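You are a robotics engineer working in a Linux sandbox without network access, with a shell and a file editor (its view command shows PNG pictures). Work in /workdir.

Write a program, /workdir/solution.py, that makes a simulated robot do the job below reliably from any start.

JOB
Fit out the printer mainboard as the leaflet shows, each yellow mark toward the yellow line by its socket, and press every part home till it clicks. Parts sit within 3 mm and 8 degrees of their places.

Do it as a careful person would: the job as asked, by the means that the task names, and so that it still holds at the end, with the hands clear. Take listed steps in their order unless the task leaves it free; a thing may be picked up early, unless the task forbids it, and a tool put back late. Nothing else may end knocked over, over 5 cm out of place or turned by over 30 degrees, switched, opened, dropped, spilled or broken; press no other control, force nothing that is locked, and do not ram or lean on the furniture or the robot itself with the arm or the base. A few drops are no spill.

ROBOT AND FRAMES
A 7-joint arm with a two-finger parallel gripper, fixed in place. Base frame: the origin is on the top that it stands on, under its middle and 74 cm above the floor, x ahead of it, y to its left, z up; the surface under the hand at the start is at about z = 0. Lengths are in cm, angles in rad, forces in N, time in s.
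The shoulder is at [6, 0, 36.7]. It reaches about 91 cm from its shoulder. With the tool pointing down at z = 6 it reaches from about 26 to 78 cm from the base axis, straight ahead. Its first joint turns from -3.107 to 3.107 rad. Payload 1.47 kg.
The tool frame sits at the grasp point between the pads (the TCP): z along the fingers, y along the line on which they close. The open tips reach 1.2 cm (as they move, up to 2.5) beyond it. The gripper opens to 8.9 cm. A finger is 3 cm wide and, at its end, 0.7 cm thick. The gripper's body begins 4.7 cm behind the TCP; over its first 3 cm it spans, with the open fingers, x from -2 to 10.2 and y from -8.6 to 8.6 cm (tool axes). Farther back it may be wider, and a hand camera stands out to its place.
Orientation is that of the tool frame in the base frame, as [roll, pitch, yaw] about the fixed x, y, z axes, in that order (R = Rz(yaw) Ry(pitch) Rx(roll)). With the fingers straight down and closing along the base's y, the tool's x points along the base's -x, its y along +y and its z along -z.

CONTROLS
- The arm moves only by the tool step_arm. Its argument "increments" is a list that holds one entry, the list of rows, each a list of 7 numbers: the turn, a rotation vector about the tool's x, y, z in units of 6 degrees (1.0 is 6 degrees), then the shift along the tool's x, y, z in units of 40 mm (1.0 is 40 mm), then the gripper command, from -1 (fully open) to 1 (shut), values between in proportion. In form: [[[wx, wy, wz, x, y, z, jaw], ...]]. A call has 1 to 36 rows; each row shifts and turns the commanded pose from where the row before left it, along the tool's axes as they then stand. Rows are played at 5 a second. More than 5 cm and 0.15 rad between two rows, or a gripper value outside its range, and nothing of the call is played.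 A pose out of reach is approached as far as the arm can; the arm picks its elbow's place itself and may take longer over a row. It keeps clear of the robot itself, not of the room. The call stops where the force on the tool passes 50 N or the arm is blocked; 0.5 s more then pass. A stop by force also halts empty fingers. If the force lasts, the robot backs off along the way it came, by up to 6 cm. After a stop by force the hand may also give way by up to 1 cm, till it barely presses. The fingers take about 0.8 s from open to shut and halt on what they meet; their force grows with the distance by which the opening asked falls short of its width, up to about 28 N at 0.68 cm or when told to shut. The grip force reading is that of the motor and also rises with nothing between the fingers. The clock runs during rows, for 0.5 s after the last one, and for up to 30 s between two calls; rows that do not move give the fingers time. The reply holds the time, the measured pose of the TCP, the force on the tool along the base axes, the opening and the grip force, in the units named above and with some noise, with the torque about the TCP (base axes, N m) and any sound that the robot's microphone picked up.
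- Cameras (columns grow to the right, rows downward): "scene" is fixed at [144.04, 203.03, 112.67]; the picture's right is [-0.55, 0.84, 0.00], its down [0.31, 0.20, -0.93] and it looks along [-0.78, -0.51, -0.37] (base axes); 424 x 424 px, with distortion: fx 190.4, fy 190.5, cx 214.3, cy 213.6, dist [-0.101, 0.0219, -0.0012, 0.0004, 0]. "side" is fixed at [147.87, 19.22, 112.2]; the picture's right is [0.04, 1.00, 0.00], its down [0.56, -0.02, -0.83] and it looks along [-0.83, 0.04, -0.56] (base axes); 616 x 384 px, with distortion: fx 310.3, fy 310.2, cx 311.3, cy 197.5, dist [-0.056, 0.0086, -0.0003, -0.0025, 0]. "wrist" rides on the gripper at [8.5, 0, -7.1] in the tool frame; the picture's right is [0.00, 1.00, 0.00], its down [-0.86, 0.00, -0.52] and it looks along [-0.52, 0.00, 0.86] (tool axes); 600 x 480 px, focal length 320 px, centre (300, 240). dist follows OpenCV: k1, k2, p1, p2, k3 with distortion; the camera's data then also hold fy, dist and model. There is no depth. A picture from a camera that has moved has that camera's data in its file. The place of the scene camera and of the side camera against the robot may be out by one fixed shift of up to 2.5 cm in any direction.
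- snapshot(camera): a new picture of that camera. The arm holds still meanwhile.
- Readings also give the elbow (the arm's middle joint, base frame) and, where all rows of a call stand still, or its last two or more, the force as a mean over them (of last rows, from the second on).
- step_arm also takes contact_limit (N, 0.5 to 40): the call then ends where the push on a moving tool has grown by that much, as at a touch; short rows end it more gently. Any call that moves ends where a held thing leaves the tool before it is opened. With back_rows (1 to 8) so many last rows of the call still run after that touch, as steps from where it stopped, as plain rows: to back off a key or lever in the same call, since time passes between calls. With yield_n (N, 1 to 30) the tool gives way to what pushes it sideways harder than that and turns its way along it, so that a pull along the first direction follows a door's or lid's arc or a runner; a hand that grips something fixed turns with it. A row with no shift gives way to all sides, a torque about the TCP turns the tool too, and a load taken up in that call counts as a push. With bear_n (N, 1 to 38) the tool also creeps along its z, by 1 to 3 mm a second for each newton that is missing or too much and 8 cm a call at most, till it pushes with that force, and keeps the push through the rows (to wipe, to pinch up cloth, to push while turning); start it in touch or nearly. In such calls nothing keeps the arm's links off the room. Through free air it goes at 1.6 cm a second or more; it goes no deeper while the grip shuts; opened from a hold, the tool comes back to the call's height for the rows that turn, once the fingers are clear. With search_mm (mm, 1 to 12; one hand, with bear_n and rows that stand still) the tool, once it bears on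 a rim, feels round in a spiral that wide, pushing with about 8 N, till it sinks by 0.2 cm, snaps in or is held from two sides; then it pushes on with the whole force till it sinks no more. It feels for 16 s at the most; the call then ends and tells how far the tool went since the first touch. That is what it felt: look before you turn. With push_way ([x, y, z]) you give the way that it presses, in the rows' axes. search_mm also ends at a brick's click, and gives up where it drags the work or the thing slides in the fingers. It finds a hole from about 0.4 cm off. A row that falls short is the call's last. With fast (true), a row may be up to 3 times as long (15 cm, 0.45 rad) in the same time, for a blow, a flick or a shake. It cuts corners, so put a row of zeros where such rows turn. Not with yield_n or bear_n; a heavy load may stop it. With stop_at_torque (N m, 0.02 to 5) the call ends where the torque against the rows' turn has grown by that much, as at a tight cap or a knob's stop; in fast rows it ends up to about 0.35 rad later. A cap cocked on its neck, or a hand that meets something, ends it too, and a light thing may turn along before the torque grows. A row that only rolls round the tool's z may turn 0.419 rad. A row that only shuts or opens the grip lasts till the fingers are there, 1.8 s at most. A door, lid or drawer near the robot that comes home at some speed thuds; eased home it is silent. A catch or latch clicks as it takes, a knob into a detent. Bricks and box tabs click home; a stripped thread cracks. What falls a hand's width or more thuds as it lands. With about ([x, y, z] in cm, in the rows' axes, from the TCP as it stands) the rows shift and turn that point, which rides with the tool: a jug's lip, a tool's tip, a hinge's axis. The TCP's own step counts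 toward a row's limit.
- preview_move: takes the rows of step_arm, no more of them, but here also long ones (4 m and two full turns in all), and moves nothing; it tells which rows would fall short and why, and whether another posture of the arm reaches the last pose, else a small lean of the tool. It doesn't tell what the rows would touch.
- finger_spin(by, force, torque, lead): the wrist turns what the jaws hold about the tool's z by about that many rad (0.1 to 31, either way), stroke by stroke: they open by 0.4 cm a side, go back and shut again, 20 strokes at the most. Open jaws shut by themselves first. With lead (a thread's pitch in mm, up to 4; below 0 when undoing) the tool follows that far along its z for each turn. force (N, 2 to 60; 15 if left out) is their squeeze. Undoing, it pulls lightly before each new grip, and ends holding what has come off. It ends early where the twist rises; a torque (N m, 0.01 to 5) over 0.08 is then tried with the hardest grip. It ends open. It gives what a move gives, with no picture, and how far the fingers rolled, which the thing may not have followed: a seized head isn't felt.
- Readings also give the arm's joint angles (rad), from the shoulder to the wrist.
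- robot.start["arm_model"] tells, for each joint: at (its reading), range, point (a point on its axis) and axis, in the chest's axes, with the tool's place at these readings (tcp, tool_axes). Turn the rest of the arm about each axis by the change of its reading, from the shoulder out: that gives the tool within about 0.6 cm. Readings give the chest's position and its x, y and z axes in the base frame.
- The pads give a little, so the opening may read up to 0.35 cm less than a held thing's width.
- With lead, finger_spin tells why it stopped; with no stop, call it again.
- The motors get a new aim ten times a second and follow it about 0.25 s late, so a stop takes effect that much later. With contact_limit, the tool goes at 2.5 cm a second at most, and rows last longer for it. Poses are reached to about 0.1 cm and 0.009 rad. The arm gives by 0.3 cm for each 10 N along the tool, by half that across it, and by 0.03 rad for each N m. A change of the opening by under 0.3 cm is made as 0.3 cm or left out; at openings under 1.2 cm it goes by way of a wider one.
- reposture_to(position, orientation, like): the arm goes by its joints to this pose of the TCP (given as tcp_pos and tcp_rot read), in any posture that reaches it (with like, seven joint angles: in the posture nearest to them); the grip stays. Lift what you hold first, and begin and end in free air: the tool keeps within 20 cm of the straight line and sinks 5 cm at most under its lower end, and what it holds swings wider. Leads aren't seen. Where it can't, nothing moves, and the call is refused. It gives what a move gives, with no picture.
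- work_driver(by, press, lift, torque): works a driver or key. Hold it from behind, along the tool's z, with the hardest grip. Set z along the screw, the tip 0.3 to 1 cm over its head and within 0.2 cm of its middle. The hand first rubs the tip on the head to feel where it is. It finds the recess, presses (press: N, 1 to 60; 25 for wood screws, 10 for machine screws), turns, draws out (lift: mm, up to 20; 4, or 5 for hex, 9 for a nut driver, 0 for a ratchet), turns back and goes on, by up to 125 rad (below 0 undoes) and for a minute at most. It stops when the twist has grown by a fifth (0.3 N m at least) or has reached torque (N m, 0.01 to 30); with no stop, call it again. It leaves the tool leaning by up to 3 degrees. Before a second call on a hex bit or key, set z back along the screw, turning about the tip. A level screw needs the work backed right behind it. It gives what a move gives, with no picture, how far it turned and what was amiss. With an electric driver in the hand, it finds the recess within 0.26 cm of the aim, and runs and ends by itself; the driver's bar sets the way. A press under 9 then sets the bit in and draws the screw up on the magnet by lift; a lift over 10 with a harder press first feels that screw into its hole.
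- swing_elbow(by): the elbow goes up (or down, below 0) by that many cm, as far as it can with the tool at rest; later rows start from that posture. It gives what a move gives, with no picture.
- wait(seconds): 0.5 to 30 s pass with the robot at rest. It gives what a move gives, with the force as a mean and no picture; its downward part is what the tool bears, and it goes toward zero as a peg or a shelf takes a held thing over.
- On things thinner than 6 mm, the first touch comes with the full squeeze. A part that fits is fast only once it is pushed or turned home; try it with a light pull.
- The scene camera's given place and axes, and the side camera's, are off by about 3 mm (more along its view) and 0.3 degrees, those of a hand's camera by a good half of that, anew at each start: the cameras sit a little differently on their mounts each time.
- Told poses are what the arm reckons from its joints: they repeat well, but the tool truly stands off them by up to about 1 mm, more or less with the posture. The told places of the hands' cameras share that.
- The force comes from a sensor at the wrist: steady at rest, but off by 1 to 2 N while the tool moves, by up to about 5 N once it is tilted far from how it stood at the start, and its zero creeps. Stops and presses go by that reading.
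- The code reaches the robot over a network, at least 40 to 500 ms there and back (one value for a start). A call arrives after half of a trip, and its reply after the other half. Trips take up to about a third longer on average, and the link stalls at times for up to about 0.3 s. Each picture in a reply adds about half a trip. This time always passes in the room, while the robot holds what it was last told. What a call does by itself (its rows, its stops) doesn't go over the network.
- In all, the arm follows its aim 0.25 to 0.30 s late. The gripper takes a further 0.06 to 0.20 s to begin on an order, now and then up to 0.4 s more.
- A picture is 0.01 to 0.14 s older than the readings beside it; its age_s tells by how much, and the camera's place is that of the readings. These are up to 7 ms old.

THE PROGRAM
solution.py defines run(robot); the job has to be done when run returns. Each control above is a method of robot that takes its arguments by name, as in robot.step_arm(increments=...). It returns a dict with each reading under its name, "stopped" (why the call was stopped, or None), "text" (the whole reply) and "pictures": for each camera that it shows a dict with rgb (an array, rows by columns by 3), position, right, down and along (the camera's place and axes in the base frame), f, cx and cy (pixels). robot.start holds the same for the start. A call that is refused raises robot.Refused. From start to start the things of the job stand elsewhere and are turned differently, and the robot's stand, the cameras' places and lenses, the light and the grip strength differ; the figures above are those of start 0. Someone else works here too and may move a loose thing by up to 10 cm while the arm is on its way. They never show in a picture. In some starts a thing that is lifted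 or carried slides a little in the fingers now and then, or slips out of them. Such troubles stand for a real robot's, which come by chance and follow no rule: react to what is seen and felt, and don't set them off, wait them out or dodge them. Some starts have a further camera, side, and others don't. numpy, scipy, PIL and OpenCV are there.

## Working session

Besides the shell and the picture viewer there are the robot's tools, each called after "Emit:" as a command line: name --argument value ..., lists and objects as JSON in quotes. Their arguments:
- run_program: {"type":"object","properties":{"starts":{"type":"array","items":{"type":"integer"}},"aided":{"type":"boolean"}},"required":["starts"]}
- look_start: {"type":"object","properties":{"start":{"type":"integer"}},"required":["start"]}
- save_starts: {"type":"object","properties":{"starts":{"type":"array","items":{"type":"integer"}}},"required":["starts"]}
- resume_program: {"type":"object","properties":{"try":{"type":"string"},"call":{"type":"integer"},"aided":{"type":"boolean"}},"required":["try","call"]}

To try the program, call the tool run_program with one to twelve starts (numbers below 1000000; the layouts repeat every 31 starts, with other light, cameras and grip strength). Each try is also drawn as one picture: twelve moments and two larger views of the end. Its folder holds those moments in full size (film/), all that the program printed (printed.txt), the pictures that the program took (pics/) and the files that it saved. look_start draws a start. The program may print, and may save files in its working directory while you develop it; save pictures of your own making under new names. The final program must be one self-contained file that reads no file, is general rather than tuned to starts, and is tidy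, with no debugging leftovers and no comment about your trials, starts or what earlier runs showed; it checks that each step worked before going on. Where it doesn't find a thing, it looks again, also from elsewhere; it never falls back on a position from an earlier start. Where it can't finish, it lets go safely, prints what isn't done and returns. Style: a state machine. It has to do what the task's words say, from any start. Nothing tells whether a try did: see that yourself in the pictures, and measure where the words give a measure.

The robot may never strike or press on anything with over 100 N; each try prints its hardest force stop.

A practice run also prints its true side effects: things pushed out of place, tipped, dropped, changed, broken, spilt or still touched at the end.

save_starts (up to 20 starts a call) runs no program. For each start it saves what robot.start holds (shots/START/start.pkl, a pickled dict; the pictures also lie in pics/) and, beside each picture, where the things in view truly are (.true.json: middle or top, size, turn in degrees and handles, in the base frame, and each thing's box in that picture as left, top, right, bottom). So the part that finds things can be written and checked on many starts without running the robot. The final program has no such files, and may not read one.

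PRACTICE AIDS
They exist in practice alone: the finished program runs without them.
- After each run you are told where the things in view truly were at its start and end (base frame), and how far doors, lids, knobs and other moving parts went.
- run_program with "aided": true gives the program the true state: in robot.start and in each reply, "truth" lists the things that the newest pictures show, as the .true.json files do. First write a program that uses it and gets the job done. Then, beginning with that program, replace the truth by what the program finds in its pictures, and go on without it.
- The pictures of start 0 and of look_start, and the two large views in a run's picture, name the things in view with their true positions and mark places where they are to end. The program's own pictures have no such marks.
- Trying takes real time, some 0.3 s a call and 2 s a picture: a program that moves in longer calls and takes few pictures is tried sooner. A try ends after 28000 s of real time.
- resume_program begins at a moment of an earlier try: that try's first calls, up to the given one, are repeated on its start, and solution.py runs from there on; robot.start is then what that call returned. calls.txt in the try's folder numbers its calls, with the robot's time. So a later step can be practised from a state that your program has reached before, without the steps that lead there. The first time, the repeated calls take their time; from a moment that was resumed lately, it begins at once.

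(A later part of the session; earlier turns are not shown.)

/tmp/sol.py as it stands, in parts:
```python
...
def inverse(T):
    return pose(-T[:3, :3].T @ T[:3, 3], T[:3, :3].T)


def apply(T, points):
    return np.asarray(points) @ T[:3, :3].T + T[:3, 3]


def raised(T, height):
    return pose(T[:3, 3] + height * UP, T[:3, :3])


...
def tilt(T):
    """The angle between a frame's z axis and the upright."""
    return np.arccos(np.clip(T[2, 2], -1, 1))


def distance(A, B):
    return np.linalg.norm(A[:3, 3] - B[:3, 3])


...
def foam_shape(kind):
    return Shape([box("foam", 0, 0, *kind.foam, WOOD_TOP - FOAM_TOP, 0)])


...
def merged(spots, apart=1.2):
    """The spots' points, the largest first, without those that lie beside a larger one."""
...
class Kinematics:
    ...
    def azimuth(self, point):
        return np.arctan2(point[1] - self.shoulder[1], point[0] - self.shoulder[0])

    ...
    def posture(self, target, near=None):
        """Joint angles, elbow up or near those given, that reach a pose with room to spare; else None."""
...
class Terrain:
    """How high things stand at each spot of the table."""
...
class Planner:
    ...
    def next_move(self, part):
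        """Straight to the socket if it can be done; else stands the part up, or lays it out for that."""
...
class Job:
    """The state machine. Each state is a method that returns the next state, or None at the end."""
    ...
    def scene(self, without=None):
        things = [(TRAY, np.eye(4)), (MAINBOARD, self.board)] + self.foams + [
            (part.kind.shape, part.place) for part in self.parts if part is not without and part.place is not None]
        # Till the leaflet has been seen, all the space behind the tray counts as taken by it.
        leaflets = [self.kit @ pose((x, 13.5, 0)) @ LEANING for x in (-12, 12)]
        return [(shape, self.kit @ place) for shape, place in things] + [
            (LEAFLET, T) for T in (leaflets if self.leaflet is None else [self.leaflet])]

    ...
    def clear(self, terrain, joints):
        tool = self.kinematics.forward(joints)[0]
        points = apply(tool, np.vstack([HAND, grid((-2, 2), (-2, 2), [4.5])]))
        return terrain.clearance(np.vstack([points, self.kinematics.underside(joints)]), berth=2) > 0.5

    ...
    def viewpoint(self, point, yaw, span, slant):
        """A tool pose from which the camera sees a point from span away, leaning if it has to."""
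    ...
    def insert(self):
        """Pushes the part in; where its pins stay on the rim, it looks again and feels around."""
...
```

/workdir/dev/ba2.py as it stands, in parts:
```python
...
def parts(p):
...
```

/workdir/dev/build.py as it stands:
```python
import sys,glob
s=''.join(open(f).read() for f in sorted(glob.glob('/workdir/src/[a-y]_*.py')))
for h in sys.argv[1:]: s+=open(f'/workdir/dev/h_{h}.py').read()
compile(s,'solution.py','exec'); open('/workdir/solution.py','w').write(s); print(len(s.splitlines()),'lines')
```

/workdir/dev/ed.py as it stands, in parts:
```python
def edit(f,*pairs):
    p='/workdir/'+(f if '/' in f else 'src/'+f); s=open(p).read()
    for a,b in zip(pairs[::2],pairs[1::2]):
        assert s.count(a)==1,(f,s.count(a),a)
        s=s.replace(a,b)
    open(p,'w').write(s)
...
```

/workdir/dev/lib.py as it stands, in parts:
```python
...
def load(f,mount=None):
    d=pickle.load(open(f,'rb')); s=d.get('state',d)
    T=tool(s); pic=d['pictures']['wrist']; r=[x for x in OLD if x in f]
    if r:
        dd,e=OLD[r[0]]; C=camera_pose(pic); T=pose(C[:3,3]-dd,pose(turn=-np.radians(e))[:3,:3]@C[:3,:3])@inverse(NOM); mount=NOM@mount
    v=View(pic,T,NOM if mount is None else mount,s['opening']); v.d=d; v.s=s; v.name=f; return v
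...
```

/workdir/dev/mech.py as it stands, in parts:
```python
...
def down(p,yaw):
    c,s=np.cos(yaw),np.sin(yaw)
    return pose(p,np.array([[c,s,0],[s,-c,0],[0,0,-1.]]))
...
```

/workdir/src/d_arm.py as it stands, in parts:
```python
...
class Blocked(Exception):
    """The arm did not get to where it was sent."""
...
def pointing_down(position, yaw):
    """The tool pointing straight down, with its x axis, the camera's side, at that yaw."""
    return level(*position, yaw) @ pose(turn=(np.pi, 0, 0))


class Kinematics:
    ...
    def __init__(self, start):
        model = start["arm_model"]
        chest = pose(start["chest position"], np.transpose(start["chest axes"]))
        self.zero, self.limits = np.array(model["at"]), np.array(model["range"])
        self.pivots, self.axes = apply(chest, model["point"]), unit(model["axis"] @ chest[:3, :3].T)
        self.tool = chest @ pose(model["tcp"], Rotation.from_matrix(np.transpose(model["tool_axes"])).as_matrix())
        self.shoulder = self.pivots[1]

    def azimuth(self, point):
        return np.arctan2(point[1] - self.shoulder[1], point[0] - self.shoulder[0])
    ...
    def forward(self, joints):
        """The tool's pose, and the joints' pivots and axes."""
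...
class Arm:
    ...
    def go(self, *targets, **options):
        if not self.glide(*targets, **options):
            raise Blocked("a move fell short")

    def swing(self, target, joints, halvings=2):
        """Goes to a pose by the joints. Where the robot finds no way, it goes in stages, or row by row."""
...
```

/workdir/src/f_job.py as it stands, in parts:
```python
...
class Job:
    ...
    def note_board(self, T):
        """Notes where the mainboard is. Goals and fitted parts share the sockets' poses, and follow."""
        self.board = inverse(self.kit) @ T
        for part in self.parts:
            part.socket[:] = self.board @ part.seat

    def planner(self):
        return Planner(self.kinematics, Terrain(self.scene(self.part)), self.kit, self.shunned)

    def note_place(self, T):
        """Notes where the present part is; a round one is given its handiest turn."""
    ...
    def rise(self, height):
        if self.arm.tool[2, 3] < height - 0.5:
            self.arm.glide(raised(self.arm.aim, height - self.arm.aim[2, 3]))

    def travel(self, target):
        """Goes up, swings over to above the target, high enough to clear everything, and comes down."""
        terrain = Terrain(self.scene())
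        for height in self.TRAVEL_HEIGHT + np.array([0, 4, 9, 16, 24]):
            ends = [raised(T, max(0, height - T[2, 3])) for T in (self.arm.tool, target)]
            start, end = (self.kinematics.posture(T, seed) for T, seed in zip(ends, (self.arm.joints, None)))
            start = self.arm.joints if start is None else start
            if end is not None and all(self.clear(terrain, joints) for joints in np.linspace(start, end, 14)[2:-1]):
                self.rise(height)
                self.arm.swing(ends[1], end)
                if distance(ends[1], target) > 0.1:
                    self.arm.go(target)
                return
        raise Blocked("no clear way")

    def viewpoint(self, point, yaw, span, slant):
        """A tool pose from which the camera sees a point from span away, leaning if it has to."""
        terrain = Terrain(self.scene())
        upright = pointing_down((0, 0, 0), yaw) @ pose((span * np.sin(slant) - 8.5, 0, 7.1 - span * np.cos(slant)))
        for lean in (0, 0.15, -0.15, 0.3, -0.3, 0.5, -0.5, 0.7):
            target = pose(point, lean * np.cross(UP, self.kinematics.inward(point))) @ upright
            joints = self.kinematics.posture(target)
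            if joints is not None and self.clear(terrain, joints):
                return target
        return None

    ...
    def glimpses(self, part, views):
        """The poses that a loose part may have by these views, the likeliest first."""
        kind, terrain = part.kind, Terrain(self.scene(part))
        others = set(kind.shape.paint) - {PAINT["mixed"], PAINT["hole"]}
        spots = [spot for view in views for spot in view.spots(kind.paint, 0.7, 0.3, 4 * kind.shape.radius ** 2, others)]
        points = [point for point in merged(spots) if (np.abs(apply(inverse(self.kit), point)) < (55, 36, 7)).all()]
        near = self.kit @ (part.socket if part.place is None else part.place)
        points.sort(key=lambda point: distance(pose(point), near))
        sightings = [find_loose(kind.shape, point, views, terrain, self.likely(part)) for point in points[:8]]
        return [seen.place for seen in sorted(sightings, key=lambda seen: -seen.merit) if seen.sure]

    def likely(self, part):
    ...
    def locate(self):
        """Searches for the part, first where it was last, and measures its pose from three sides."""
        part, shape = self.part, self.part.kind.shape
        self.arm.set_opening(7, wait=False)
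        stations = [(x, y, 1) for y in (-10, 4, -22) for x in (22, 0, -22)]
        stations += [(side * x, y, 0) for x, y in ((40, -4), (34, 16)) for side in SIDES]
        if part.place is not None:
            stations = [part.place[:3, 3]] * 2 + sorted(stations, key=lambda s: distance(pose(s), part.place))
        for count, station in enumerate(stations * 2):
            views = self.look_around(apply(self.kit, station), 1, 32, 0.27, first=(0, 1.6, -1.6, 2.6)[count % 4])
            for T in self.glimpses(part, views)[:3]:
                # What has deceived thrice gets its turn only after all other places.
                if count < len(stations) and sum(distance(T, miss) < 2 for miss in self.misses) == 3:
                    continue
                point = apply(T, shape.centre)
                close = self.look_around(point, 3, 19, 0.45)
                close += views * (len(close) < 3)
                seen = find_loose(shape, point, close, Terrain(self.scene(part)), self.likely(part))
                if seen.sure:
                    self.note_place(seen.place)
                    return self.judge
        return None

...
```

View /tmp/m.png

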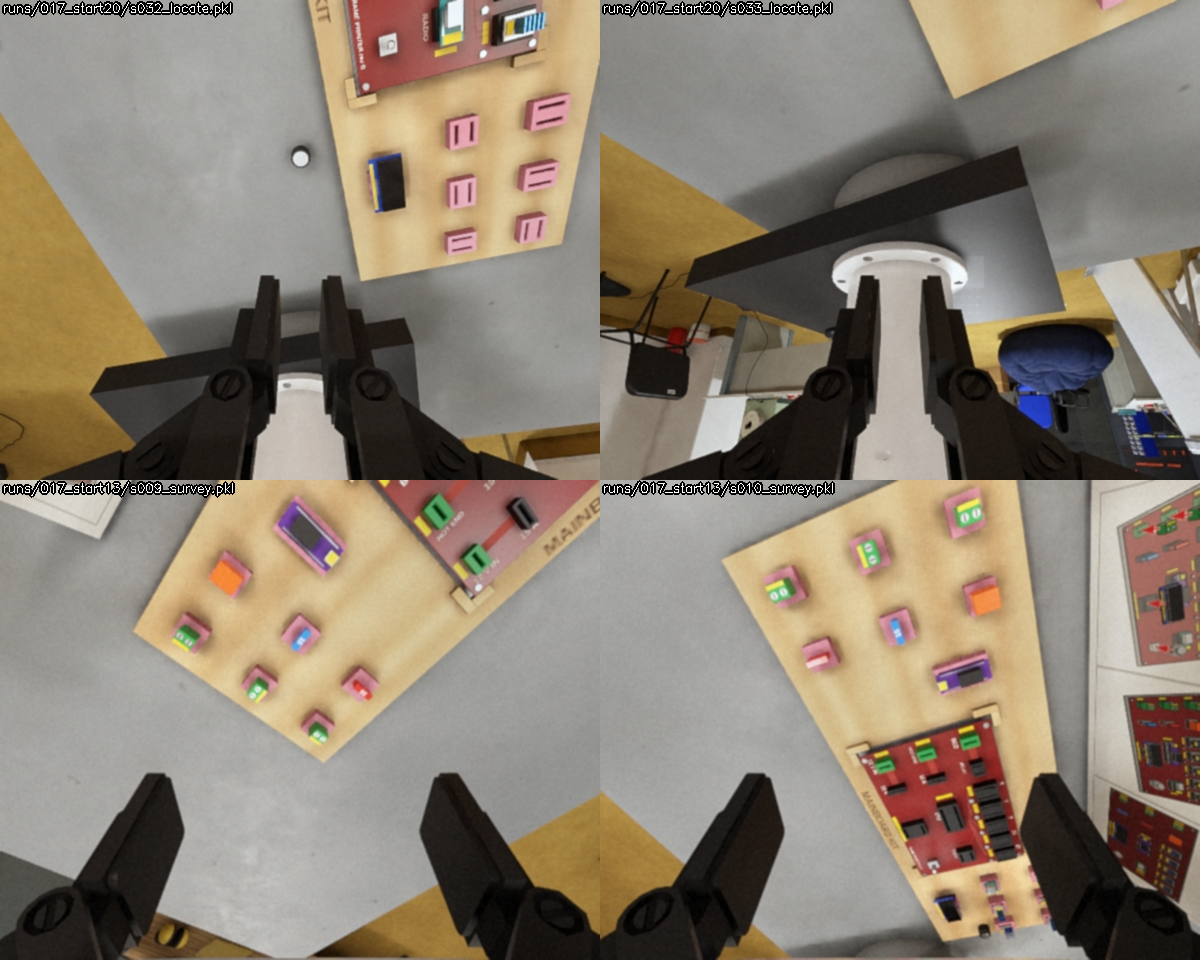

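```bash
cd /workdir && cat dev/plantest.py | head -50; cat > /tmp/a.py <<'E'
import sys; sys.path.insert(0,'/workdir/dev')
from lib import *
class R: 
    start=pickle.load(open('shots/13/start.pkl','rb'))
J=Job(R())
d=pickle.load(open('runs/017_start13/s031_align.pkl','rb'))
J.kit=d['kit']; J.leaflet=d['leaflet']
for p,P in zip(J.parts,d['places']): p.place=P
pt=apply(J.kit,J.parts[10].place[:3,3]); print(pt)
K=J.kinematics; ter=Terrain(J.scene())
start=np.array([-0.4,0.3,-0.1,2.3,0.0,0.5,1.1])
for span,sl in ((32,.27),(19,.45)):
  for f in (0,1.6,-1.6,2.6,2.09,-2.09):
    t=J.viewpoint(pt,K.azimuth(pt)+f,span,sl)
    if t is None: print(f,None); continue
    q=K.posture(t); print(f,t[:3,3],np.degrees(tilt(t)),q)
    for h in (13,17,22,29,37):
        e=K.posture(raised(t,max(0,h-t[2,3])))
        print('   ',h,e is not None and [int(J.clear(ter,j)) for j in np.linspace(start,e,14)])
print(K.limits)
E
OMP_NUM_THREADS=1 python3 /tmp/a.py
```

```text
import sys; sys.path.insert(0,'/workdir/dev')
from lib import *
class R: pass
def com(sh):
    v=sh.half.prod(1)*np.where(sh.round,.785,1); return v@sh.middle/v.sum()
def rest(J,sh,T,rng,ter):
    """quasi-static settling on the terrain"""
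    c=com(sh); P=np.vstack([sh.surface[0][::5],sh.rims[0]])-c; X=J.kit@T@pose(c); Rm=X[:3,:3]; xy=X[:2,3]
    def hz(Rm,xy): return -ter.clearance(P@Rm.T+np.r_[xy,0])
    h=hz(Rm,xy)
    for i in range(1500):
        s=.05 if i<1000 else .01; R2=pose(turn=rng.normal(size=3)*s*[1,1,.2])[:3,:3]@Rm; xy2=xy+rng.normal(size=2)*s*.7; h2=hz(R2,xy2)
        if h2<h-1e-4-.15*np.linalg.norm(xy2-xy): Rm,xy,h=R2,xy2,h2
    return pose(np.r_[xy,h],Rm)@pose(-c)
def setup(st):
    r=R(); r.start=pickle.load(open(f'/workdir/shots/{st}/start.pkl','rb')); J=Job(r); J.kit=true_kit(st); J.note_board(J.kit); J.leaflet=J.kit@pose((2,15.8,0))@LEANING
    for p,(k,x,y,a) in zip([p for p in J.parts if p.kind.foam],RESTS):
        p.place=level(x,y,FOAM_TOP,np.radians(a)); p.foams=[p.place]; J.foams.append((foam_shape(p.kind),p.place))
    return J
def case(n):
    rng=np.random.default_rng(n); st=[0,5,6,9,4,15,20][n%7]; J=setup(st); i=[0,1,4,6,7,8,9,10,11,12,14][n%11]
    for p in J.parts[:i]: p.place=p.socket
    p=J.part=J.parts[i]; sh=p.kind.shape; ter=Terrain(J.scene(p))
    a=p.place[:3,3] if p.foams else np.array([20,-12,0]); u=rng.random(); xy=(a*u+p.socket[:3,3]*(1-u))[:2]+rng.normal(size=2)*4; xy[1]=min(xy[1],14.3)
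    J.note_place(rest(J,sh,pose((*xy,0),Rotation.random(random_state=n).as_matrix()),rng,ter))
    out=f'{n} s{st} {p.kind.name[:5]} {apply(p.place,sh.centre).round(1).tolist()}'; worst=0
    for k in range(7):
        t=time.process_time(); m=J.planner().next_move(p); worst=max(worst,time.process_time()-t); out+=f' {np.degrees(tilt(p.place)):.0f}'
        if not m: out+=' NONE'; break
        a,b=p.place@m.spin@m.grasp,m.goal.place@m.grasp
        out+=('R' if m.rough else m.goal.what[:2])+'(%.0f,%.0f)'%tuple(np.degrees(np.arcsin([a[2,0],b[2,0]])))
        if m.goal.what=='socket': break
        J.note_place(J.kit@m.goal.place if m.goal.what=='foam' else rest(J,sh,m.goal.place,rng,ter))
    else: out+=' LOOP'
    return out+f' {worst:.0f}s',k
if __name__=='__main__':
    import multiprocessing as mp
    ns=range(int(sys.argv[1]),int(sys.argv[2])) if len(sys.argv)==3 else [int(x) for x in sys.argv[1].split(',')]
    with mp.Pool(2) as P: res=P.map(case,ns,1)
    for o,k in res:
        if len(sys.argv)==2 or k>2 or 'NONE' in o or int(o.split()[-1][:-1])>25: print(o)
    print(np.bincount([k for o,k in res]),'none',sum('NONE' in o for o,k in res),'loop',sum('LOOP' in o for o,k in res),'rescue',sum('R(' in o for o,k in res))
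[ 12.489 -17.024   1.341]
0 [ 12.501 -17.058  25.081] 180.0 [-1.207 -1.126 -0.     3.041  0.     1.226  0.   ]
    13 [1, 1, 1, 1, 1, 1, 1, 1, 1, 1, 0, 0, 0, 1]
    17 [1, 1, 1, 1, 1, 1, 1, 1, 1, 1, 0, 0, 0, 1]
    22 [1, 1, 1, 1, 1, 1, 1, 1, 1, 1, 0, 0, 0, 1]
    29 [1, 1, 1, 1, 1, 1, 1, 1, 1, 1, 0, 0, 0, 1]
    37 [1, 1, 1, 1, 1, 1, 1, 1, 1, 1, 0, 0, 0, 1]
1.6 [ 12.522 -17.011  25.081] 180.0 [-1.205 -1.129 -0.     3.042  0.     1.229 -1.598]
    13 [1, 1, 1, 1, 1, 1, 1, 1, 1, 1, 0, 0, 0, 1]
    17 [1, 1, 1, 1, 1, 1, 1, 1, 1, 1, 0, 0, 0, 1]
    22 [1, 1, 1, 1, 1, 1, 1, 1, 1, 1, 0, 0, 0, 1]
    29 [1, 1, 1, 1, 1, 1, 1, 1, 1, 1, 0, 0, 0, 0]
    37 [1, 1, 1, 1, 1, 1, 1, 1, 1, 1, 0, 0, 0, 1]
-1.6 [ 12.455 -17.036  25.081] 180.0 [-1.209 -1.128 -0.     3.042 -0.     1.228  1.598]
    13 [1, 1, 1, 1, 1, 1, 1, 1, 1, 1, 0, 0, 0, 1]
    17 [1, 1, 1, 1, 1, 1, 1, 1, 1, 1, 0, 0, 0, 1]
    22 [1, 1, 1, 1, 1, 1, 1, 1, 1, 1, 0, 0, 0, 1]
    29 [1, 1, 1, 1, 1, 1, 1, 1, 1, 1, 0, 0, 0, 1]
    37 [1, 1, 1, 1, 1, 1, 1, 1, 1, 1, 0, 0, 0, 1]
2.6 [ 12.495 -16.99   25.081] 180.0 [-1.206 -1.131 -0.     3.043 -0.     1.23  -2.599]
    13 [1, 1, 1, 1, 1, 1, 1, 1, 1, 1, 0, 0, 0, 1]
    17 [1, 1, 1, 1, 1, 1, 1, 1, 1, 1, 0, 0, 0, 1]
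    22 [1, 1, 1, 1, 1, 1, 1, 1, 1, 1, 0, 0, 0, 1]
    29 [1, 1, 1, 1, 1, 1, 1, 1, 1, 1, 0, 0, 0, 1]
    37 [1, 1, 1, 1, 1, 1, 1, 1, 1, 1, 0, 0, 0, 1]
2.09 [ 12.511 -16.997  25.081] 180.0 [-1.205 -1.13  -0.     3.042  0.     1.23  -2.088]
    13 [1, 1, 1, 1, 1, 1, 1, 1, 1, 1, 0, 0, 0, 1]
    17 [1, 1, 1, 1, 1, 1, 1, 1, 1, 1, 0, 0, 0, 1]
    22 [1, 1, 1, 1, 1, 1, 1, 1, 1, 1, 0, 0, 0, 1]
    29 [1, 1, 1, 1, 1, 1, 1, 1, 1, 1, 0, 0, 0, 0]
    37 [1, 1, 1, 1, 1, 1, 1, 1, 1, 1, 0, 0, 0, 1]
-2.09 [ 12.454 -17.019  25.081] 180.0 [-1.209 -1.13  -0.     3.042 -0.     1.229  2.088]
    13 [1, 1, 1, 1, 1, 1, 1, 1, 1, 1, 0, 0, 0, 1]
    17 [1, 1, 1, 1, 1, 1, 1, 1, 1, 1, 0, 0, 0, 1]
    22 [1, 1, 1, 1, 1, 1, 1, 1, 1, 1, 0, 0, 0, 1]
    29 [1, 1, 1, 1, 1, 1, 1, 1, 1, 1, 0, 0, 0, 1]
    37 [1, 1, 1, 1, 1, 1, 1, 1, 1, 1, 0, 0, 0, 1]
0 [ 12.938 -18.204  11.272] 171.40563307303773 [-1.207 -0.294 -0.     3.082 -0.     0.503  0.   ]
    13 [1, 1, 1, 1, 1, 1, 1, 1, 1, 1, 1, 1, 1, 1]
    17 [1, 1, 1, 1, 1, 1, 1, 1, 1, 1, 1, 1, 1, 1]
    22 [1, 1, 1, 1, 1, 1, 1, 1, 1, 1, 1, 1, 1, 1]
    29 [1, 1, 1, 1, 1, 1, 1, 1, 1, 1, 1, 1, 1, 1]
    37 [1, 1, 1, 1, 1, 1, 1, 1, 1, 1, 1, 1, 1, 1]
1.6 [ 12.804 -18.512  11.236] 171.40563307303773 [-1.218 -0.282  0.     3.074 -0.003  0.5   -1.607]
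    13 [1, 1, 1, 1, 1, 1, 1, 1, 1, 1, 1, 1, 1, 1]
    17 [1, 1, 1, 1, 1, 1, 1, 1, 1, 1, 1, 1, 1, 1]
    22 [1, 1, 1, 1, 1, 1, 1, 1, 1, 1, 1, 1, 1, 1]
    29 [1, 1, 1, 1, 1, 1, 1, 1, 1, 1, 1, 1, 1, 1]
    37 [1, 1, 1, 1, 1, 1, 1, 1, 1, 1, 1, 1, 1, 1]
-1.6 [ 13.244 -18.345  11.236] 171.40563307303773 [-1.196 -0.282 -0.     3.074  0.003  0.499  1.608]
    13 [1, 1, 1, 1, 1, 1, 1, 1, 1, 1, 1, 1, 1, 1]
    17 [1, 1, 1, 1, 1, 1, 1, 1, 1, 1, 1, 1, 1, 1]
    22 [1, 1, 1, 1, 1, 1, 1, 1, 1, 1, 1, 1, 1, 1]
    29 [1, 1, 1, 1, 1, 1, 1, 1, 1, 1, 1, 1, 1, 1]
    37 [1, 1, 1, 1, 1, 1, 1, 1, 1, 1, 1, 1, 1, 1]
2.6 [ 12.979 -18.652  11.207] 171.40563307303773 [-1.213 -0.273  0.     3.068 -0.002  0.497 -2.604]
    13 [1, 1, 1, 1, 1, 1, 1, 1, 1, 1, 1, 1, 1, 1]
    17 [1, 1, 1, 1, 1, 1, 1, 1, 1, 1, 1, 1, 1, 1]
    22 [1, 1, 1, 1, 1, 1, 1, 1, 1, 1, 1, 1, 1, 1]
    29 [1, 1, 1, 1, 1, 1, 1, 1, 1, 1, 1, 1, 1, 1]
    37 [1, 1, 1, 1, 1, 1, 1, 1, 1, 1, 1, 1, 1, 1]
2.09 [ 12.871 -18.603  11.219] 171.40563307303773 [-1.217 -0.277  0.     3.071 -0.003  0.498 -2.097]
    13 [1, 1, 1, 1, 1, 1, 1, 1, 1, 1, 1, 1, 1, 1]
    17 [1, 1, 1, 1, 1, 1, 1, 1, 1, 1, 1, 1, 1, 1]
    22 [1, 1, 1, 1, 1, 1, 1, 1, 1, 1, 1, 1, 1, 1]
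    29 [1, 1, 1, 1, 1, 1, 1, 1, 1, 1, 1, 1, 1, 1]
    37 [1, 1, 1, 1, 1, 1, 1, 1, 1, 1, 1, 1, 1, 1]
-2.09 [ 13.254 -18.457  11.219] 171.40563307303773 [-1.198 -0.277 -0.     3.071  0.003  0.498  2.097]
    13 [1, 1, 1, 1, 1, 1, 1, 1, 1, 1, 1, 1, 1, 1]
    17 [1, 1, 1, 1, 1, 1, 1, 1, 1, 1, 1, 1, 1, 1]
    22 [1, 1, 1, 1, 1, 1, 1, 1, 1, 1, 1, 1, 1, 1]
    29 [1, 1, 1, 1, 1, 1, 1, 1, 1, 1, 1, 1, 1, 1]
    37 [1, 1, 1, 1, 1, 1, 1, 1, 1, 1, 1, 1, 1, 1]
[[-3.054  3.054]
 [-2.025  2.059]
 [-3.054  3.054]
 [-0.052  3.159]
 [-3.054  3.054]
 [-1.658  3.107]
 [-3.054  3.054]]
```

```bash
cd /workdir && cp -r src /tmp/src_017 && cat > /tmp/e6.py <<'E'
import sys; sys.path.insert(0,'/workdir/dev')
from ed import *
edit('d_arm.py','''        self.shoulder = self.pivots[1]
''','''        self.shoulder = self.pivots[1]
        self.limits[1, 0] = -0.7            # keeps the elbow from leaning back to the robot's mast
''')
edit('f_job.py','''    def travel(self, target):
        """Goes up, swings over to above the target, high enough to clear everything, and comes down."""
        terrain = Terrain(self.scene())
        for height in self.TRAVEL_HEIGHT + np.array([0, 4, 9, 16, 24]):
''','''    def route(self, terrain, target):
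        """A height at which the swing over to a target is clear, and the joints at its end; else None."""
        for height in self.TRAVEL_HEIGHT + np.array([0, 2, 5, 9, 16, 24, -3]):
''','''                self.rise(height)
                self.arm.swing(ends[1], end)
                if distance(ends[1], target) > 0.1:
                    self.arm.go(target)
                return
        raise Blocked("no clear way")
''','''                return height, end
        return None

    def travel(self, target):
        """Goes up, swings over to above the target and comes down; by way of the mainboard if it has to."""
        terrain = Terrain(self.scene())
        stops = [target]
        if not self.route(terrain, target):
            middle = apply(self.kit, (0, -4, self.TRAVEL_HEIGHT))
            stops.insert(0, pointing_down(middle, self.kinematics.azimuth(middle)))
        for stop in stops:
            route = self.route(terrain, stop)
            if not route:
                raise Blocked("no clear way")
            height, joints = route
            self.rise(height)
            self.arm.swing(raised(stop, max(0, height - stop[2, 3])), joints)
        if height > target[2, 3] + 0.1:
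            self.arm.go(target)
''','''            if joints is not None and self.clear(terrain, joints):
''','''            if joints is not None and self.clear(terrain, joints) and self.route(terrain, target):
''','''        points = [point for point in merged(spots) if (np.abs(apply(inverse(self.kit), point)) < (55, 36, 7)).all()]
''','''        points = [point for point in merged(spots)
                  if (np.abs(apply(inverse(self.kit), point)) < (55, 36, 7)).all() and terrain.height(point) < 7]
''','''        return [seen.place for seen in sorted(sightings, key=lambda seen: -seen.merit) if seen.sure]
''','''        sightings.sort(key=lambda seen: -seen.merit / (8 + distance(seen.place, near)))
        return [seen.place for seen in sightings if seen.sure]
''','''                if seen.sure:
                    self.note_place(seen.place)
''','''                if seen.sure and len(close) > 1:
                    self.note_place(seen.place)
''')
E
python3 /tmp/e6.py; cat > /tmp/a.py <<'E'
import sys; sys.path.insert(0,'/workdir/dev')
from lib import *
class R: 
    start=pickle.load(open('shots/13/start.pkl','rb'))
J=Job(R())
d=pickle.load(open('runs/017_start13/s031_align.pkl','rb'))
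J.kit=d['kit']; J.leaflet=d['leaflet']; J.note_board(J.kit)
for p,P,F in zip(J.parts,d['places'],d['foams']):
    p.place=P; p.foams=F
    if F: J.foams.append((foam_shape(p.kind),F[0]))
J.part=J.parts[10]
pt=apply(J.kit,J.parts[10].place[:3,3]); print(pt)
K=J.kinematics; ter=Terrain(J.scene())
J.arm.joints=np.array([-0.4,0.3,-0.1,2.3,0.0,0.5,1.1]); J.arm.tool=K.forward(J.arm.joints)[0]
for span,sl in ((32,.27),(27,.27),(19,.45)):
  for f in (0,1.6,-2.09):
    t0=time.time(); t=J.viewpoint(pt,K.azimuth(pt)+f,span,sl)
    if t is None: print(f,None); continue
    q=K.posture(t); print(f,t[:3,3],np.degrees(tilt(t)).round(),q,'%.1f'%(time.time()-t0))
J.note_place(J.kit@J.part.place)
m=J.planner().next_move(J.part); g=J.kit@J.part.place@m.spin@m.grasp; print(m.goal.what,g[:3,3],tilt(g),K.posture(g),K.posture(raised(g,13-g[2,3])))
E
OMP_NUM_THREADS=1 python3 /tmp/a.py; cat dev/h_drop.py
```

```text
[ 12.489 -17.024   1.341]
0 [ 14.999 -23.612  24.011] 163.0 [-1.207 -0.378 -0.     2.645  0.     1.175  0.   ] 0.0
1.6 [ 15.02  -23.567  24.021] 163.0 [-1.206 -0.38  -0.     2.646  0.     1.176 -1.599] 0.0
-2.09 [ 14.953 -23.576  24.026] 163.0 [-1.208 -0.38  -0.     2.646 -0.     1.176  2.089] 0.0
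0 [ 14.038 -21.091  19.801] 163.0 [-1.207 -0.384 -0.     2.79   0.     1.036  0.   ] 0.0
1.6 [ 13.28  -22.746  19.406] 163.0 [-1.251 -0.322  0.     2.753 -0.015  1.01  -1.633] 0.0
-2.09 [ 14.776 -19.86   19.954] 171.0 [-1.161 -0.592 -0.     2.938  0.008  0.946  2.13 ] 0.0
0 [ 12.938 -18.204  11.272] 171.0 [-1.207 -0.294 -0.     3.082 -0.     0.503  0.   ] 0.0
1.6 [ 12.804 -18.512  11.236] 171.0 [-1.218 -0.282  0.     3.074 -0.003  0.5   -1.607] 0.0
-2.09 [ 13.254 -18.457  11.219] 171.0 [-1.198 -0.277 -0.     3.071  0.003  0.498  2.097] 0.0
socket [ 12.592 -16.98    4.504] 2.7488972550856268 [-1.219  0.221  0.002  2.881  0.084  0.431  0.01 ] [-1.23  -0.208 -0.001  2.912  0.041  0.83   0.046]

def hook(job):
    rng=np.random.default_rng(int(job.robot.start['pictures']['wrist']['rgb'].sum())); done=set(); arm=job.arm; go=arm.go
    def go2(*ts,**k):
        if job.st=='carry' and len(ts)>3 and job.part not in done and job.move.goal.what=='socket':
            done.add(job.part); n=int(rng.integers(1,len(ts))); go(*ts[:n]); arm.set_opening(arm.opening+1.5,wait=False); go(*ts[n:n+3]); raise Slipped
        go(*ts,**k)
    arm.go=go2
    for i in (2,4): done.add(job.parts[i])
    for n in('judge','locate'):
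        def w(_f=getattr(job,n)):
            r=_f()
            if r is None: log('!! GIVEUP'); job.part.home=True; job.reviewed=True; return job.next_part
            return r
        setattr(job,n,w)
    job.PICKS=8
```

```bash
cd /workdir && python3 dev/build.py log drop && OMP_NUM_THREADS=1 timeout 550 python3 dev/plantest.py 0 22
```

```text
1705 lines
[6 7 9] none 0 loop 0 rescue 0
```

Emit:
run_program --starts '[13,25,27,5,29,30,2,3]' --aided true

```text
start 13: the program ran to its end; ended at 2870 s after 1565 calls; force stops 0; side effects: none; picture: runs/018_start13/film.png
truly, at the start (base frame, cm): plug-in relay middle [62.8, -27.5, 3.0], turned -180.0 degrees; red fuse middle [62.8, -13.5, 2.8], turned -180.0 degrees; blue fuse middle [62.8, -20.5, 2.8], turned -90.0 degrees; purple processor module middle [57.0, -24.4, 2.7], turned -90.0 degrees; green terminal plug middle [68.6, -27.5, 3.0], turned -180.0 degrees; green terminal plug middle [68.6, -20.5, 3.0], turned -90.0 degrees; green terminal plug middle [68.6, -13.4, 3.0], turned -180.0 degrees; printer mainboard middle [41.0, -19.0, 2.8], turned -180.0 degrees; mainboard kit board middle [41.0, -20.5, 1.3], turned -180.0 degrees
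truly, at the end (base frame, cm): stepper driver middle [32.2, -23.5, 3.9], turned -180.0 degrees; stepper driver middle [40.6, -23.5, 3.9], turned -180.0 degrees; stepper driver middle [37.8, -23.5, 3.9], turned -180.0 degrees; stepper driver middle [43.4, -23.5, 3.9], turned -180.0 degrees; stepper driver middle [35.0, -23.5, 3.9], turned -180.0 degrees; plug-in relay middle [46.8, -23.3, 3.9], turned -180.0 degrees; red fuse middle [46.8, -18.9, 3.7], turned 180.0 degrees; blue fuse middle [46.8, -14.5, 3.8], turned 0.0 degrees; purple processor module middle [40.8, -18.9, 3.7], turned -180.0 degrees; teal radio module middle [33.6, -18.9, 3.6], turned -180.0 degrees; green terminal plug middle [50.4, -18.9, 3.9], turned -179.0 degrees; green terminal plug middle [50.4, -14.5, 4.0], turned -180.0 degrees; green terminal plug middle [50.4, -23.3, 3.9], turned -180.0 degrees; screen module middle [40.2, -14.3, 3.6], turned -180.0 degrees; menu wheel middle [33.2, -14.5, 4.0], turned 143.0 degrees; printer mainboard middle [41.0, -18.9, 2.8], turned -180.0 degrees
truly, parts that move: brown mailer front wall turns from 90 (shut) to 0 (open) degrees: 0 at the start, 0 to 0 on the way, 0 at the end
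All parts are pressed home.

start 25: the program ran to its end; ended at 3286 s after 1946 calls; force stops 0; side effects: none; picture: runs/018_start25/film.png
truly, at the start (base frame, cm): stepper driver middle [58.3, 26.5, 2.9], turned 45.0 degrees; stepper driver middle [62.4, 30.6, 2.9], turned 45.0 degrees; stepper driver middle [66.5, 34.7, 2.9], turned 135.0 degrees; stepper driver middle [67.4, 25.7, 2.9], turned -45.0 degrees; stepper driver middle [71.5, 29.8, 2.9], turned 45.0 degrees; plug-in relay middle [31.6, -0.2, 3.0], turned 45.0 degrees; blue fuse middle [36.6, -5.1, 2.8], turned 135.0 degrees; purple processor module middle [37.9, 1.7, 2.7], turned 135.0 degrees; teal radio module middle [63.3, 21.6, 2.6], turned 45.0 degrees; screen module middle [70.3, 18.8, 2.6], turned 45.0 degrees; menu wheel middle [73.5, 13.6, 0.8], turned -45.0 degrees; mainboard leaflet middle [33.7, 26.6, 13.3], turned 40.0 degrees; printer mainboard middle [53.0, 9.2, 2.8], turned 45.0 degrees; mainboard kit board middle [52.0, 10.3, 1.3], turned 45.0 degrees
truly, at the end (base frame, cm): stepper driver middle [50.1, 12.7, 3.9], turned 45.0 degrees; stepper driver middle [48.1, 10.8, 3.9], turned 45.0 degrees; stepper driver middle [52.1, 14.7, 3.9], turned 45.0 degrees; stepper driver middle [54.0, 16.7, 3.9], turned 45.0 degrees; stepper driver middle [56.0, 18.7, 3.9], turned 45.0 degrees; plug-in relay middle [45.8, 8.2, 3.9], turned 45.0 degrees; red fuse middle [48.9, 5.1, 3.7], turned -135.0 degrees; blue fuse middle [52.0, 2.0, 3.7], turned 45.0 degrees; purple processor module middle [53.2, 9.3, 3.7], turned 45.0 degrees; teal radio module middle [58.3, 14.4, 3.6], turned 45.0 degrees; green terminal plug middle [43.3, 5.7, 3.9], turned 45.0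 degrees; green terminal plug middle [46.4, 2.6, 4.0], turned 45.0 degrees; green terminal plug middle [49.5, -0.5, 3.9], turned 46.0 degrees; screen module middle [56.8, 6.5, 3.6], turned 45.0 degrees; menu wheel middle [61.7, 11.6, 4.0], turned -137.0 degrees; printer mainboard middle [53.0, 9.2, 2.8], turned 45.0 degrees
truly, parts that move: brown mailer left inner wall turns from 90 (shut) to 0 (open) degrees: 0 at the start, 0 to 0 on the way, 0 at the end
All parts are pressed home.

start 27: the program ran to its end; ended at 3383 s after 1943 calls; force stops 0; side effects: none; picture: runs/018_start27/film.png
truly, at the start (base frame, cm): stepper driver middle [60.0, -22.5, 2.9], turned 0.0 degrees; stepper driver middle [65.8, -22.5, 2.9], turned 0.0 degrees; stepper driver middle [71.6, -22.5, 2.9], turned 90.0 degrees; stepper driver middle [65.8, -29.5, 2.9], turned -90.0 degrees; stepper driver middle [71.6, -29.5, 2.9], turned 0.0 degrees; purple processor module middle [28.0, -25.6, 2.7], turned 90.0 degrees; teal radio module middle [60.0, -29.5, 2.6], turned 0.0 degrees; screen module middle [63.0, -36.5, 2.6], turned 0.0 degrees; menu wheel middle [68.5, -34.0, 2.2], turned 14.0 degrees; printer mainboard middle [44.0, -31.0, 2.8], turned 0.0 degrees; mainboard kit board middle [44.0, -29.5, 1.3], turned 0.0 degrees; mainboard leaflet middle [48.1, -5.8, 13.3], turned -1.0 degrees
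truly, at the end (base frame, cm): stepper driver middle [41.5, -26.6, 3.9], turned 0.0 degrees; stepper driver middle [44.3, -26.6, 3.9], turned 0.0 degrees; stepper driver middle [47.1, -26.6, 3.9], turned 0.0 degrees; stepper driver middle [49.9, -26.6, 3.9], turned 0.0 degrees; stepper driver middle [52.7, -26.6, 3.9], turned 0.0 degrees; plug-in relay middle [38.2, -26.8, 3.9], turned 180.0 degrees; red fuse middle [38.2, -31.2, 3.7], turned 0.0 degrees; blue fuse middle [38.2, -35.6, 3.7], turned -180.0 degrees; purple processor module middle [44.1, -31.2, 3.7], turned 0.0 degrees; teal radio module middle [51.3, -31.2, 3.6], turned 0.0 degrees; green terminal plug middle [34.5, -26.8, 3.9], turned 0.0 degrees; green terminal plug middle [34.6, -31.2, 4.0], turned 0.0 degrees; screen module middle [44.8, -35.8, 3.6], turned 0.0 degrees; menu wheel middle [51.8, -35.6, 4.0], turned -28.0 degrees; printer mainboard middle [44.0, -31.2, 2.8], turned 0.0 degrees; mainboard kit board middle [44.0, -29.6, 1.3], turned 0.0 degrees
truly, parts that move: brown mailer front wall turns from 90 (shut) to 0 (open) degrees: 0 at the start, 0 to 0 on the way, 0 at the end; brown mailer left inner wall turns from 90 (shut) to 0 (open) degrees: 0 at the start, 0 to 0 on the way, 0 at the end
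All parts are pressed home.

start 5: the program ran to its end; ended at 2621 s after 1658 calls; force stops 0; side effects: none; picture: runs/018_start5/film.png
truly, at the start (base frame, cm): stepper driver middle [22.5, 60.0, 2.9], turned 90.0 degrees; stepper driver middle [22.5, 65.8, 2.9], turned 90.0 degrees; stepper driver middle [22.5, 71.6, 2.9], turned -180.0 degrees; stepper driver middle [29.5, 65.8, 2.9], turned 0.0 degrees; stepper driver middle [29.5, 71.6, 2.9], turned 90.0 degrees; plug-in relay middle [22.5, 22.2, 3.0], turned 90.0 degrees; red fuse middle [36.5, 22.2, 2.8], turned 90.0 degrees; blue fuse middle [29.5, 22.2, 2.8], turned -180.0 degrees; purple processor module middle [25.5, 28.0, 2.7], turned 180.0 degrees; teal radio module middle [29.5, 60.0, 2.6], turned 90.0 degrees; green terminal plug middle [22.5, 16.4, 3.0], turned 90.0 degrees; green terminal plug middle [29.5, 16.4, 3.0], turned -180.0 degrees; green terminal plug middle [36.5, 16.4, 3.0], turned 90.0 degrees; screen module middle [36.5, 63.0, 2.6], turned 90.0 degrees; menu wheel middle [45.1, 58.7, 0.8], turned 167.0 degrees; printer mainboard middle [31.0, 44.0, 2.8], turned 90.0 degrees
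truly, at the end (base frame, cm): stepper driver middle [26.4, 44.4, 3.9], turned 90.0 degrees; stepper driver middle [26.4, 47.2, 3.9], turned 90.0 degrees; stepper driver middle [26.4, 52.8, 3.9], turned 90.0 degrees; stepper driver middle [26.4, 50.0, 3.9], turned 90.0 degrees; plug-in relay middle [26.6, 38.2, 3.9], turned 89.0 degrees; red fuse middle [30.9, 38.2, 3.7], turned -90.0 degrees; blue fuse middle [35.4, 38.2, 3.7], turned 90.0 degrees; purple processor module middle [31.0, 44.2, 3.7], turned 90.0 degrees; teal radio module middle [31.0, 51.4, 3.6], turned 90.0 degrees; green terminal plug middle [26.5, 34.6, 3.9], turned 89.0 degrees; green terminal plug middle [30.9, 34.6, 3.9], turned 90.0 degrees; green terminal plug middle [35.3, 34.6, 3.9], turned 90.0 degrees; screen module middle [35.6, 44.8, 3.6], turned 90.0 degrees; menu wheel middle [35.4, 51.8, 4.0], turned -160.0 degrees; printer mainboard middle [31.0, 44.0, 2.8], turned 90.0 degrees; mainboard kit board middle [29.5, 44.0, 1.3], turned 90.0 degrees
All parts are pressed home.

start 29: the program ran to its end; ended at 2215 s after 1501 calls; force stops 1, the hardest at 50 N; side effects: none; picture: runs/018_start29/film.png
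truly, at the start (base frame, cm): stepper driver middle [58.3, 26.5, 2.9], turned 45.0 degrees; stepper driver middle [62.4, 30.6, 2.9], turned 45.0 degrees; stepper driver middle [66.5, 34.7, 2.9], turned 135.0 degrees; stepper driver middle [67.4, 25.7, 2.9], turned -45.0 degrees; stepper driver middle [71.5, 29.8, 2.9], turned 45.0 degrees; plug-in relay middle [31.6, -0.2, 3.0], turned 45.0 degrees; red fuse middle [41.5, -10.1, 2.8], turned 45.0 degrees; blue fuse middle [36.6, -5.1, 2.8], turned 135.0 degrees; purple processor module middle [37.9, 1.7, 2.7], turned 135.0 degrees; teal radio module middle [63.3, 21.6, 2.6], turned 45.0 degrees; green terminal plug middle [27.5, -4.3, 3.0], turned 45.0 degrees; green terminal plug middle [32.5, -9.3, 3.0], turned 135.0 degrees; green terminal plug middle [37.4, -14.2, 3.0], turned 45.0 degrees; screen module middle [70.3, 18.8, 2.6], turned 45.0 degrees; menu wheel middle [73.2, 26.0, 2.2], turned -70.0 degrees; mainboard leaflet middle [33.5, 26.3, 13.3], turned 40.0 degrees
truly, at the end (base frame, cm): stepper driver middle [50.1, 12.7, 3.9], turned 45.0 degrees; stepper driver middle [48.1, 10.7, 3.9], turned 45.0 degrees; stepper driver middle [52.1, 14.6, 3.9], turned 45.0 degrees; stepper driver middle [54.0, 16.6, 3.9], turned 45.0 degrees; stepper driver middle [56.0, 18.6, 3.9], turned 45.0 degrees; plug-in relay middle [45.9, 8.1, 3.9], turned 45.0 degrees; red fuse middle [49.0, 5.0, 3.8], turned -135.0 degrees; blue fuse middle [52.1, 1.9, 3.7], turned 45.0 degrees; purple processor module middle [53.2, 9.2, 3.7], turned 45.0 degrees; teal radio module middle [58.3, 14.4, 3.6], turned 45.0 degrees; green terminal plug middle [43.3, 5.6, 3.9], turned 45.0 degrees; green terminal plug middle [46.4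, 2.5, 3.9], turned 45.0 degrees; green terminal plug middle [49.5, -0.7, 4.0], turned 45.0 degrees; screen module middle [56.9, 6.4, 3.6], turned 45.0 degrees; menu wheel middle [61.7, 11.5, 4.0], turned -39.0 degrees; printer mainboard middle [53.1, 9.1, 2.8], turned 45.0 degrees
truly, parts that move: brown mailer front wall turns from 90 (shut) to 0 (open) degrees: 0 at the start, 0 to 0 on the way, 0 at the end
All parts are pressed home.

start 30: the program ran to its end; ended at 1390 s after 859 calls; force stops 0; side effects: none; picture: runs/018_start30/film.png
truly, at the start (base frame, cm): stepper driver middle [25.0, -37.5, 2.9], turned -180.0 degrees; stepper driver middle [19.2, -37.5, 2.9], turned -180.0 degrees; stepper driver middle [13.4, -37.5, 2.9], turned -90.0 degrees; stepper driver middle [19.2, -30.5, 2.9], turned 90.0 degrees; plug-in relay middle [62.8, -37.5, 3.0], turned -180.0 degrees; red fuse middle [62.8, -23.5, 2.8], turned -180.0 degrees; blue fuse middle [62.8, -30.5, 2.8], turned -90.0 degrees; purple processor module middle [57.0, -34.4, 2.7], turned -90.0 degrees; teal radio module middle [25.0, -30.5, 2.6], turned -180.0 degrees; green terminal plug middle [68.6, -37.5, 3.0], turned -180.0 degrees; green terminal plug middle [68.6, -30.5, 3.0], turned -90.0 degrees; green terminal plug middle [68.6, -23.4, 3.0], turned -180.0 degrees; screen module middle [22.0, -23.5, 2.6], turned -180.0 degrees; mainboard leaflet middle [41.4, -52.9, 13.3], turned -180.0 degrees; printer mainboard middle [41.0, -29.0, 2.8], turned -180.0 degrees; mainboard kit board middle [41.0, -30.5, 1.3], turned -180.0 degrees
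truly, at the end (base frame, cm): stepper driver middle [45.0, -35.5, 4.2], turned -153.0 degrees; stepper driver middle [47.4, -34.2, 4.3], turned -153.0 degrees; stepper driver middle [40.0, -38.1, 4.1], turned -152.0 degrees; stepper driver middle [37.5, -39.4, 4.0], turned -152.0 degrees; stepper driver middle [42.5, -36.8, 4.1], turned -153.0 degrees; plug-in relay middle [50.4, -32.5, 4.3], turned 27.0 degrees; red fuse middle [62.6, -23.8, 2.8], turned -178.0 degrees; blue fuse middle [48.5, -26.5, 3.3], turned -73.0 degrees; purple processor module middle [43.1, -31.3, 4.0], turned -153.0 degrees; teal radio module middle [36.6, -34.6, 3.7], turned -153.0 degrees; green terminal plug middle [68.9, -37.6, 3.0], turned -178.0 degrees; green terminal plug middle [68.7, -30.5, 3.0], turned -88.0 degrees; green terminal plug middle [68.4, -23.5, 3.0], turned -178.0 degrees
truly, parts that move: brown mailer right inner wall turns from 90 (shut) to 0 (open) degrees: 0 at the start, 0 to 0 on the way, 0 at the end; brown mailer right outer wall turns from 90 (shut) to 0 (open) degrees: -0 at the start, -0 to -0 on the way, -0 at the end; brown mailer back wall turns from 90 (shut) to 0 (open) degrees: -0 at the start, -0 to -0 on the way, -0 at the end; brown mailer lid turns from 90 (shut) to 0 (open) degrees: -0 at the start, -0 to -0 on the way, -0 at the end; brown mailer front wall turns from 90 (shut) to 0 (open) degrees: 0 at the start, 0 to 0 on the way, 0 at the end
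Not done: blue fuse, red fuse, menu wheel, screen module, terminal plug, terminal plug, terminal plug

start 2: the program ran to its end; ended at 2437 s after 1557 calls; force stops 0; side effects: none; picture: runs/018_start2/film.png
truly, at the start (base frame, cm): stepper driver middle [30.0, -37.5, 2.9], turned -180.0 degrees; plug-in relay middle [67.8, -37.5, 3.0], turned -180.0 degrees; red fuse middle [67.8, -23.5, 2.8], turned -180.0 degrees; blue fuse middle [67.8, -30.5, 2.8], turned -90.0 degrees; purple processor module middle [62.0, -34.4, 2.7], turned -90.0 degrees; teal radio module middle [30.0, -30.5, 2.6], turned -180.0 degrees; green terminal plug middle [73.6, -37.5, 3.0], turned -180.0 degrees; green terminal plug middle [73.6, -30.5, 3.0], turned -90.0 degrees; green terminal plug middle [73.6, -23.4, 3.0], turned -180.0 degrees; screen module middle [27.0, -23.5, 2.6], turned -180.0 degrees; printer mainboard middle [46.0, -29.0, 2.8], turned -180.0 degrees; mainboard kit board middle [46.0, -30.5, 1.3], turned -180.0 degrees; mainboard leaflet middle [49.5, -55.3, 13.3], turned -180.0 degrees; gift tray middle [46.0, -28.0, -17.5], turned -180.0 degrees
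truly, at the end (base frame, cm): stepper driver middle [45.6, -33.7, 3.9], turned 180.0 degrees; stepper driver middle [48.4, -33.7, 3.9], turned 180.0 degrees; stepper driver middle [42.8, -33.7, 3.9], turned -180.0 degrees; stepper driver middle [37.2, -33.7, 3.9], turned -180.0 degrees; stepper driver middle [40.0, -33.7, 3.9], turned 180.0 degrees; plug-in relay middle [51.8, -33.5, 3.9], turned 0.0 degrees; red fuse middle [51.8, -29.1, 3.7], turned -178.0 degrees; blue fuse middle [51.8, -24.7, 3.8], turned 178.0 degrees; purple processor module middle [45.8, -29.1, 3.7], turned 180.0 degrees; teal radio module middle [38.6, -29.1, 3.6], turned 180.0 degrees; green terminal plug middle [55.4, -29.1, 3.9], turned 180.0 degrees; green terminal plug middle [55.4, -24.7, 4.0], turned -180.0 degrees; green terminal plug middle [55.4, -33.5, 3.9], turned 180.0 degrees; screen module middle [45.2, -24.5, 3.6], turned -180.0 degrees; menu wheel middle [38.2, -24.7, 4.0], turned 148.0 degrees; printer mainboard middle [46.0, -29.1, 2.8], turned 180.0 degrees
truly, parts that move: brown mailer front wall turns from 90 (shut) to 0 (open) degrees: 0 at the start, 0 to 0 on the way, 0 at the end
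All parts are pressed home.

start 3: the program ran to its end; ended at 1018 s after 583 calls; force stops 0; side effects: none; picture: runs/018_start3/film.png
truly, at the start (base frame, cm): stepper driver middle [25.0, -37.5, 2.9], turned -180.0 degrees; stepper driver middle [19.2, -37.5, 2.9], turned -180.0 degrees; stepper driver middle [13.4, -37.5, 2.9], turned -90.0 degrees; stepper driver middle [19.2, -30.5, 2.9], turned 90.0 degrees; stepper driver middle [13.4, -30.5, 2.9], turned -180.0 degrees; plug-in relay middle [62.8, -37.5, 3.0], turned -180.0 degrees; red fuse middle [62.8, -23.5, 2.8], turned -180.0 degrees; blue fuse middle [62.8, -30.5, 2.8], turned -90.0 degrees; purple processor module middle [57.0, -34.4, 2.7], turned -90.0 degrees; teal radio module middle [25.0, -30.5, 2.6], turned -180.0 degrees; green terminal plug middle [68.6, -37.5, 3.0], turned -180.0 degrees; green terminal plug middle [68.6, -30.5, 3.0], turned -90.0 degrees; green terminal plug middle [68.6, -23.4, 3.0], turned -180.0 degrees; screen module middle [22.0, -23.5, 2.6], turned -180.0 degrees; menu wheel middle [16.7, -15.9, 0.8], turned 170.0 degrees; mainboard leaflet middle [33.7, -53.4, 13.3], turned 179.0 degrees
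truly, at the end (base frame, cm): stepper driver middle [29.5, -31.3, 5.0], turned 174.0 degrees; stepper driver middle [26.7, -31.0, 5.4], turned 174.0 degrees; plug-in relay middle [32.8, -31.5, 4.5], turned 174.0 degrees; red fuse middle [62.8, -23.5, 2.8], turned -180.0 degrees; blue fuse middle [62.8, -30.5, 2.8], turned -90.0 degrees; purple processor module middle [57.0, -34.4, 2.7], turned -90.0 degrees; green terminal plug middle [68.6, -37.5, 3.0], turned -180.0 degrees; green terminal plug middle [68.6, -30.5, 3.0], turned -90.0 degrees; green terminal plug middle [68.6, -23.4, 3.0], turned -180.0 degrees; screen module middle [22.1, -23.5, 2.7], turned 180.0 degrees; menu wheel middle [16.7, -15.9, 0.8], turned 170.0 degrees
truly, parts that move: brown mailer front wall turns from 90 (shut) to 0 (open) degrees: 0 at the start, 0 to 0 on the way, 0 at the end
Not done: radio module, processor module, blue fuse, red fuse, menu wheel, screen module, terminal plug, terminal plug, terminal plug
```

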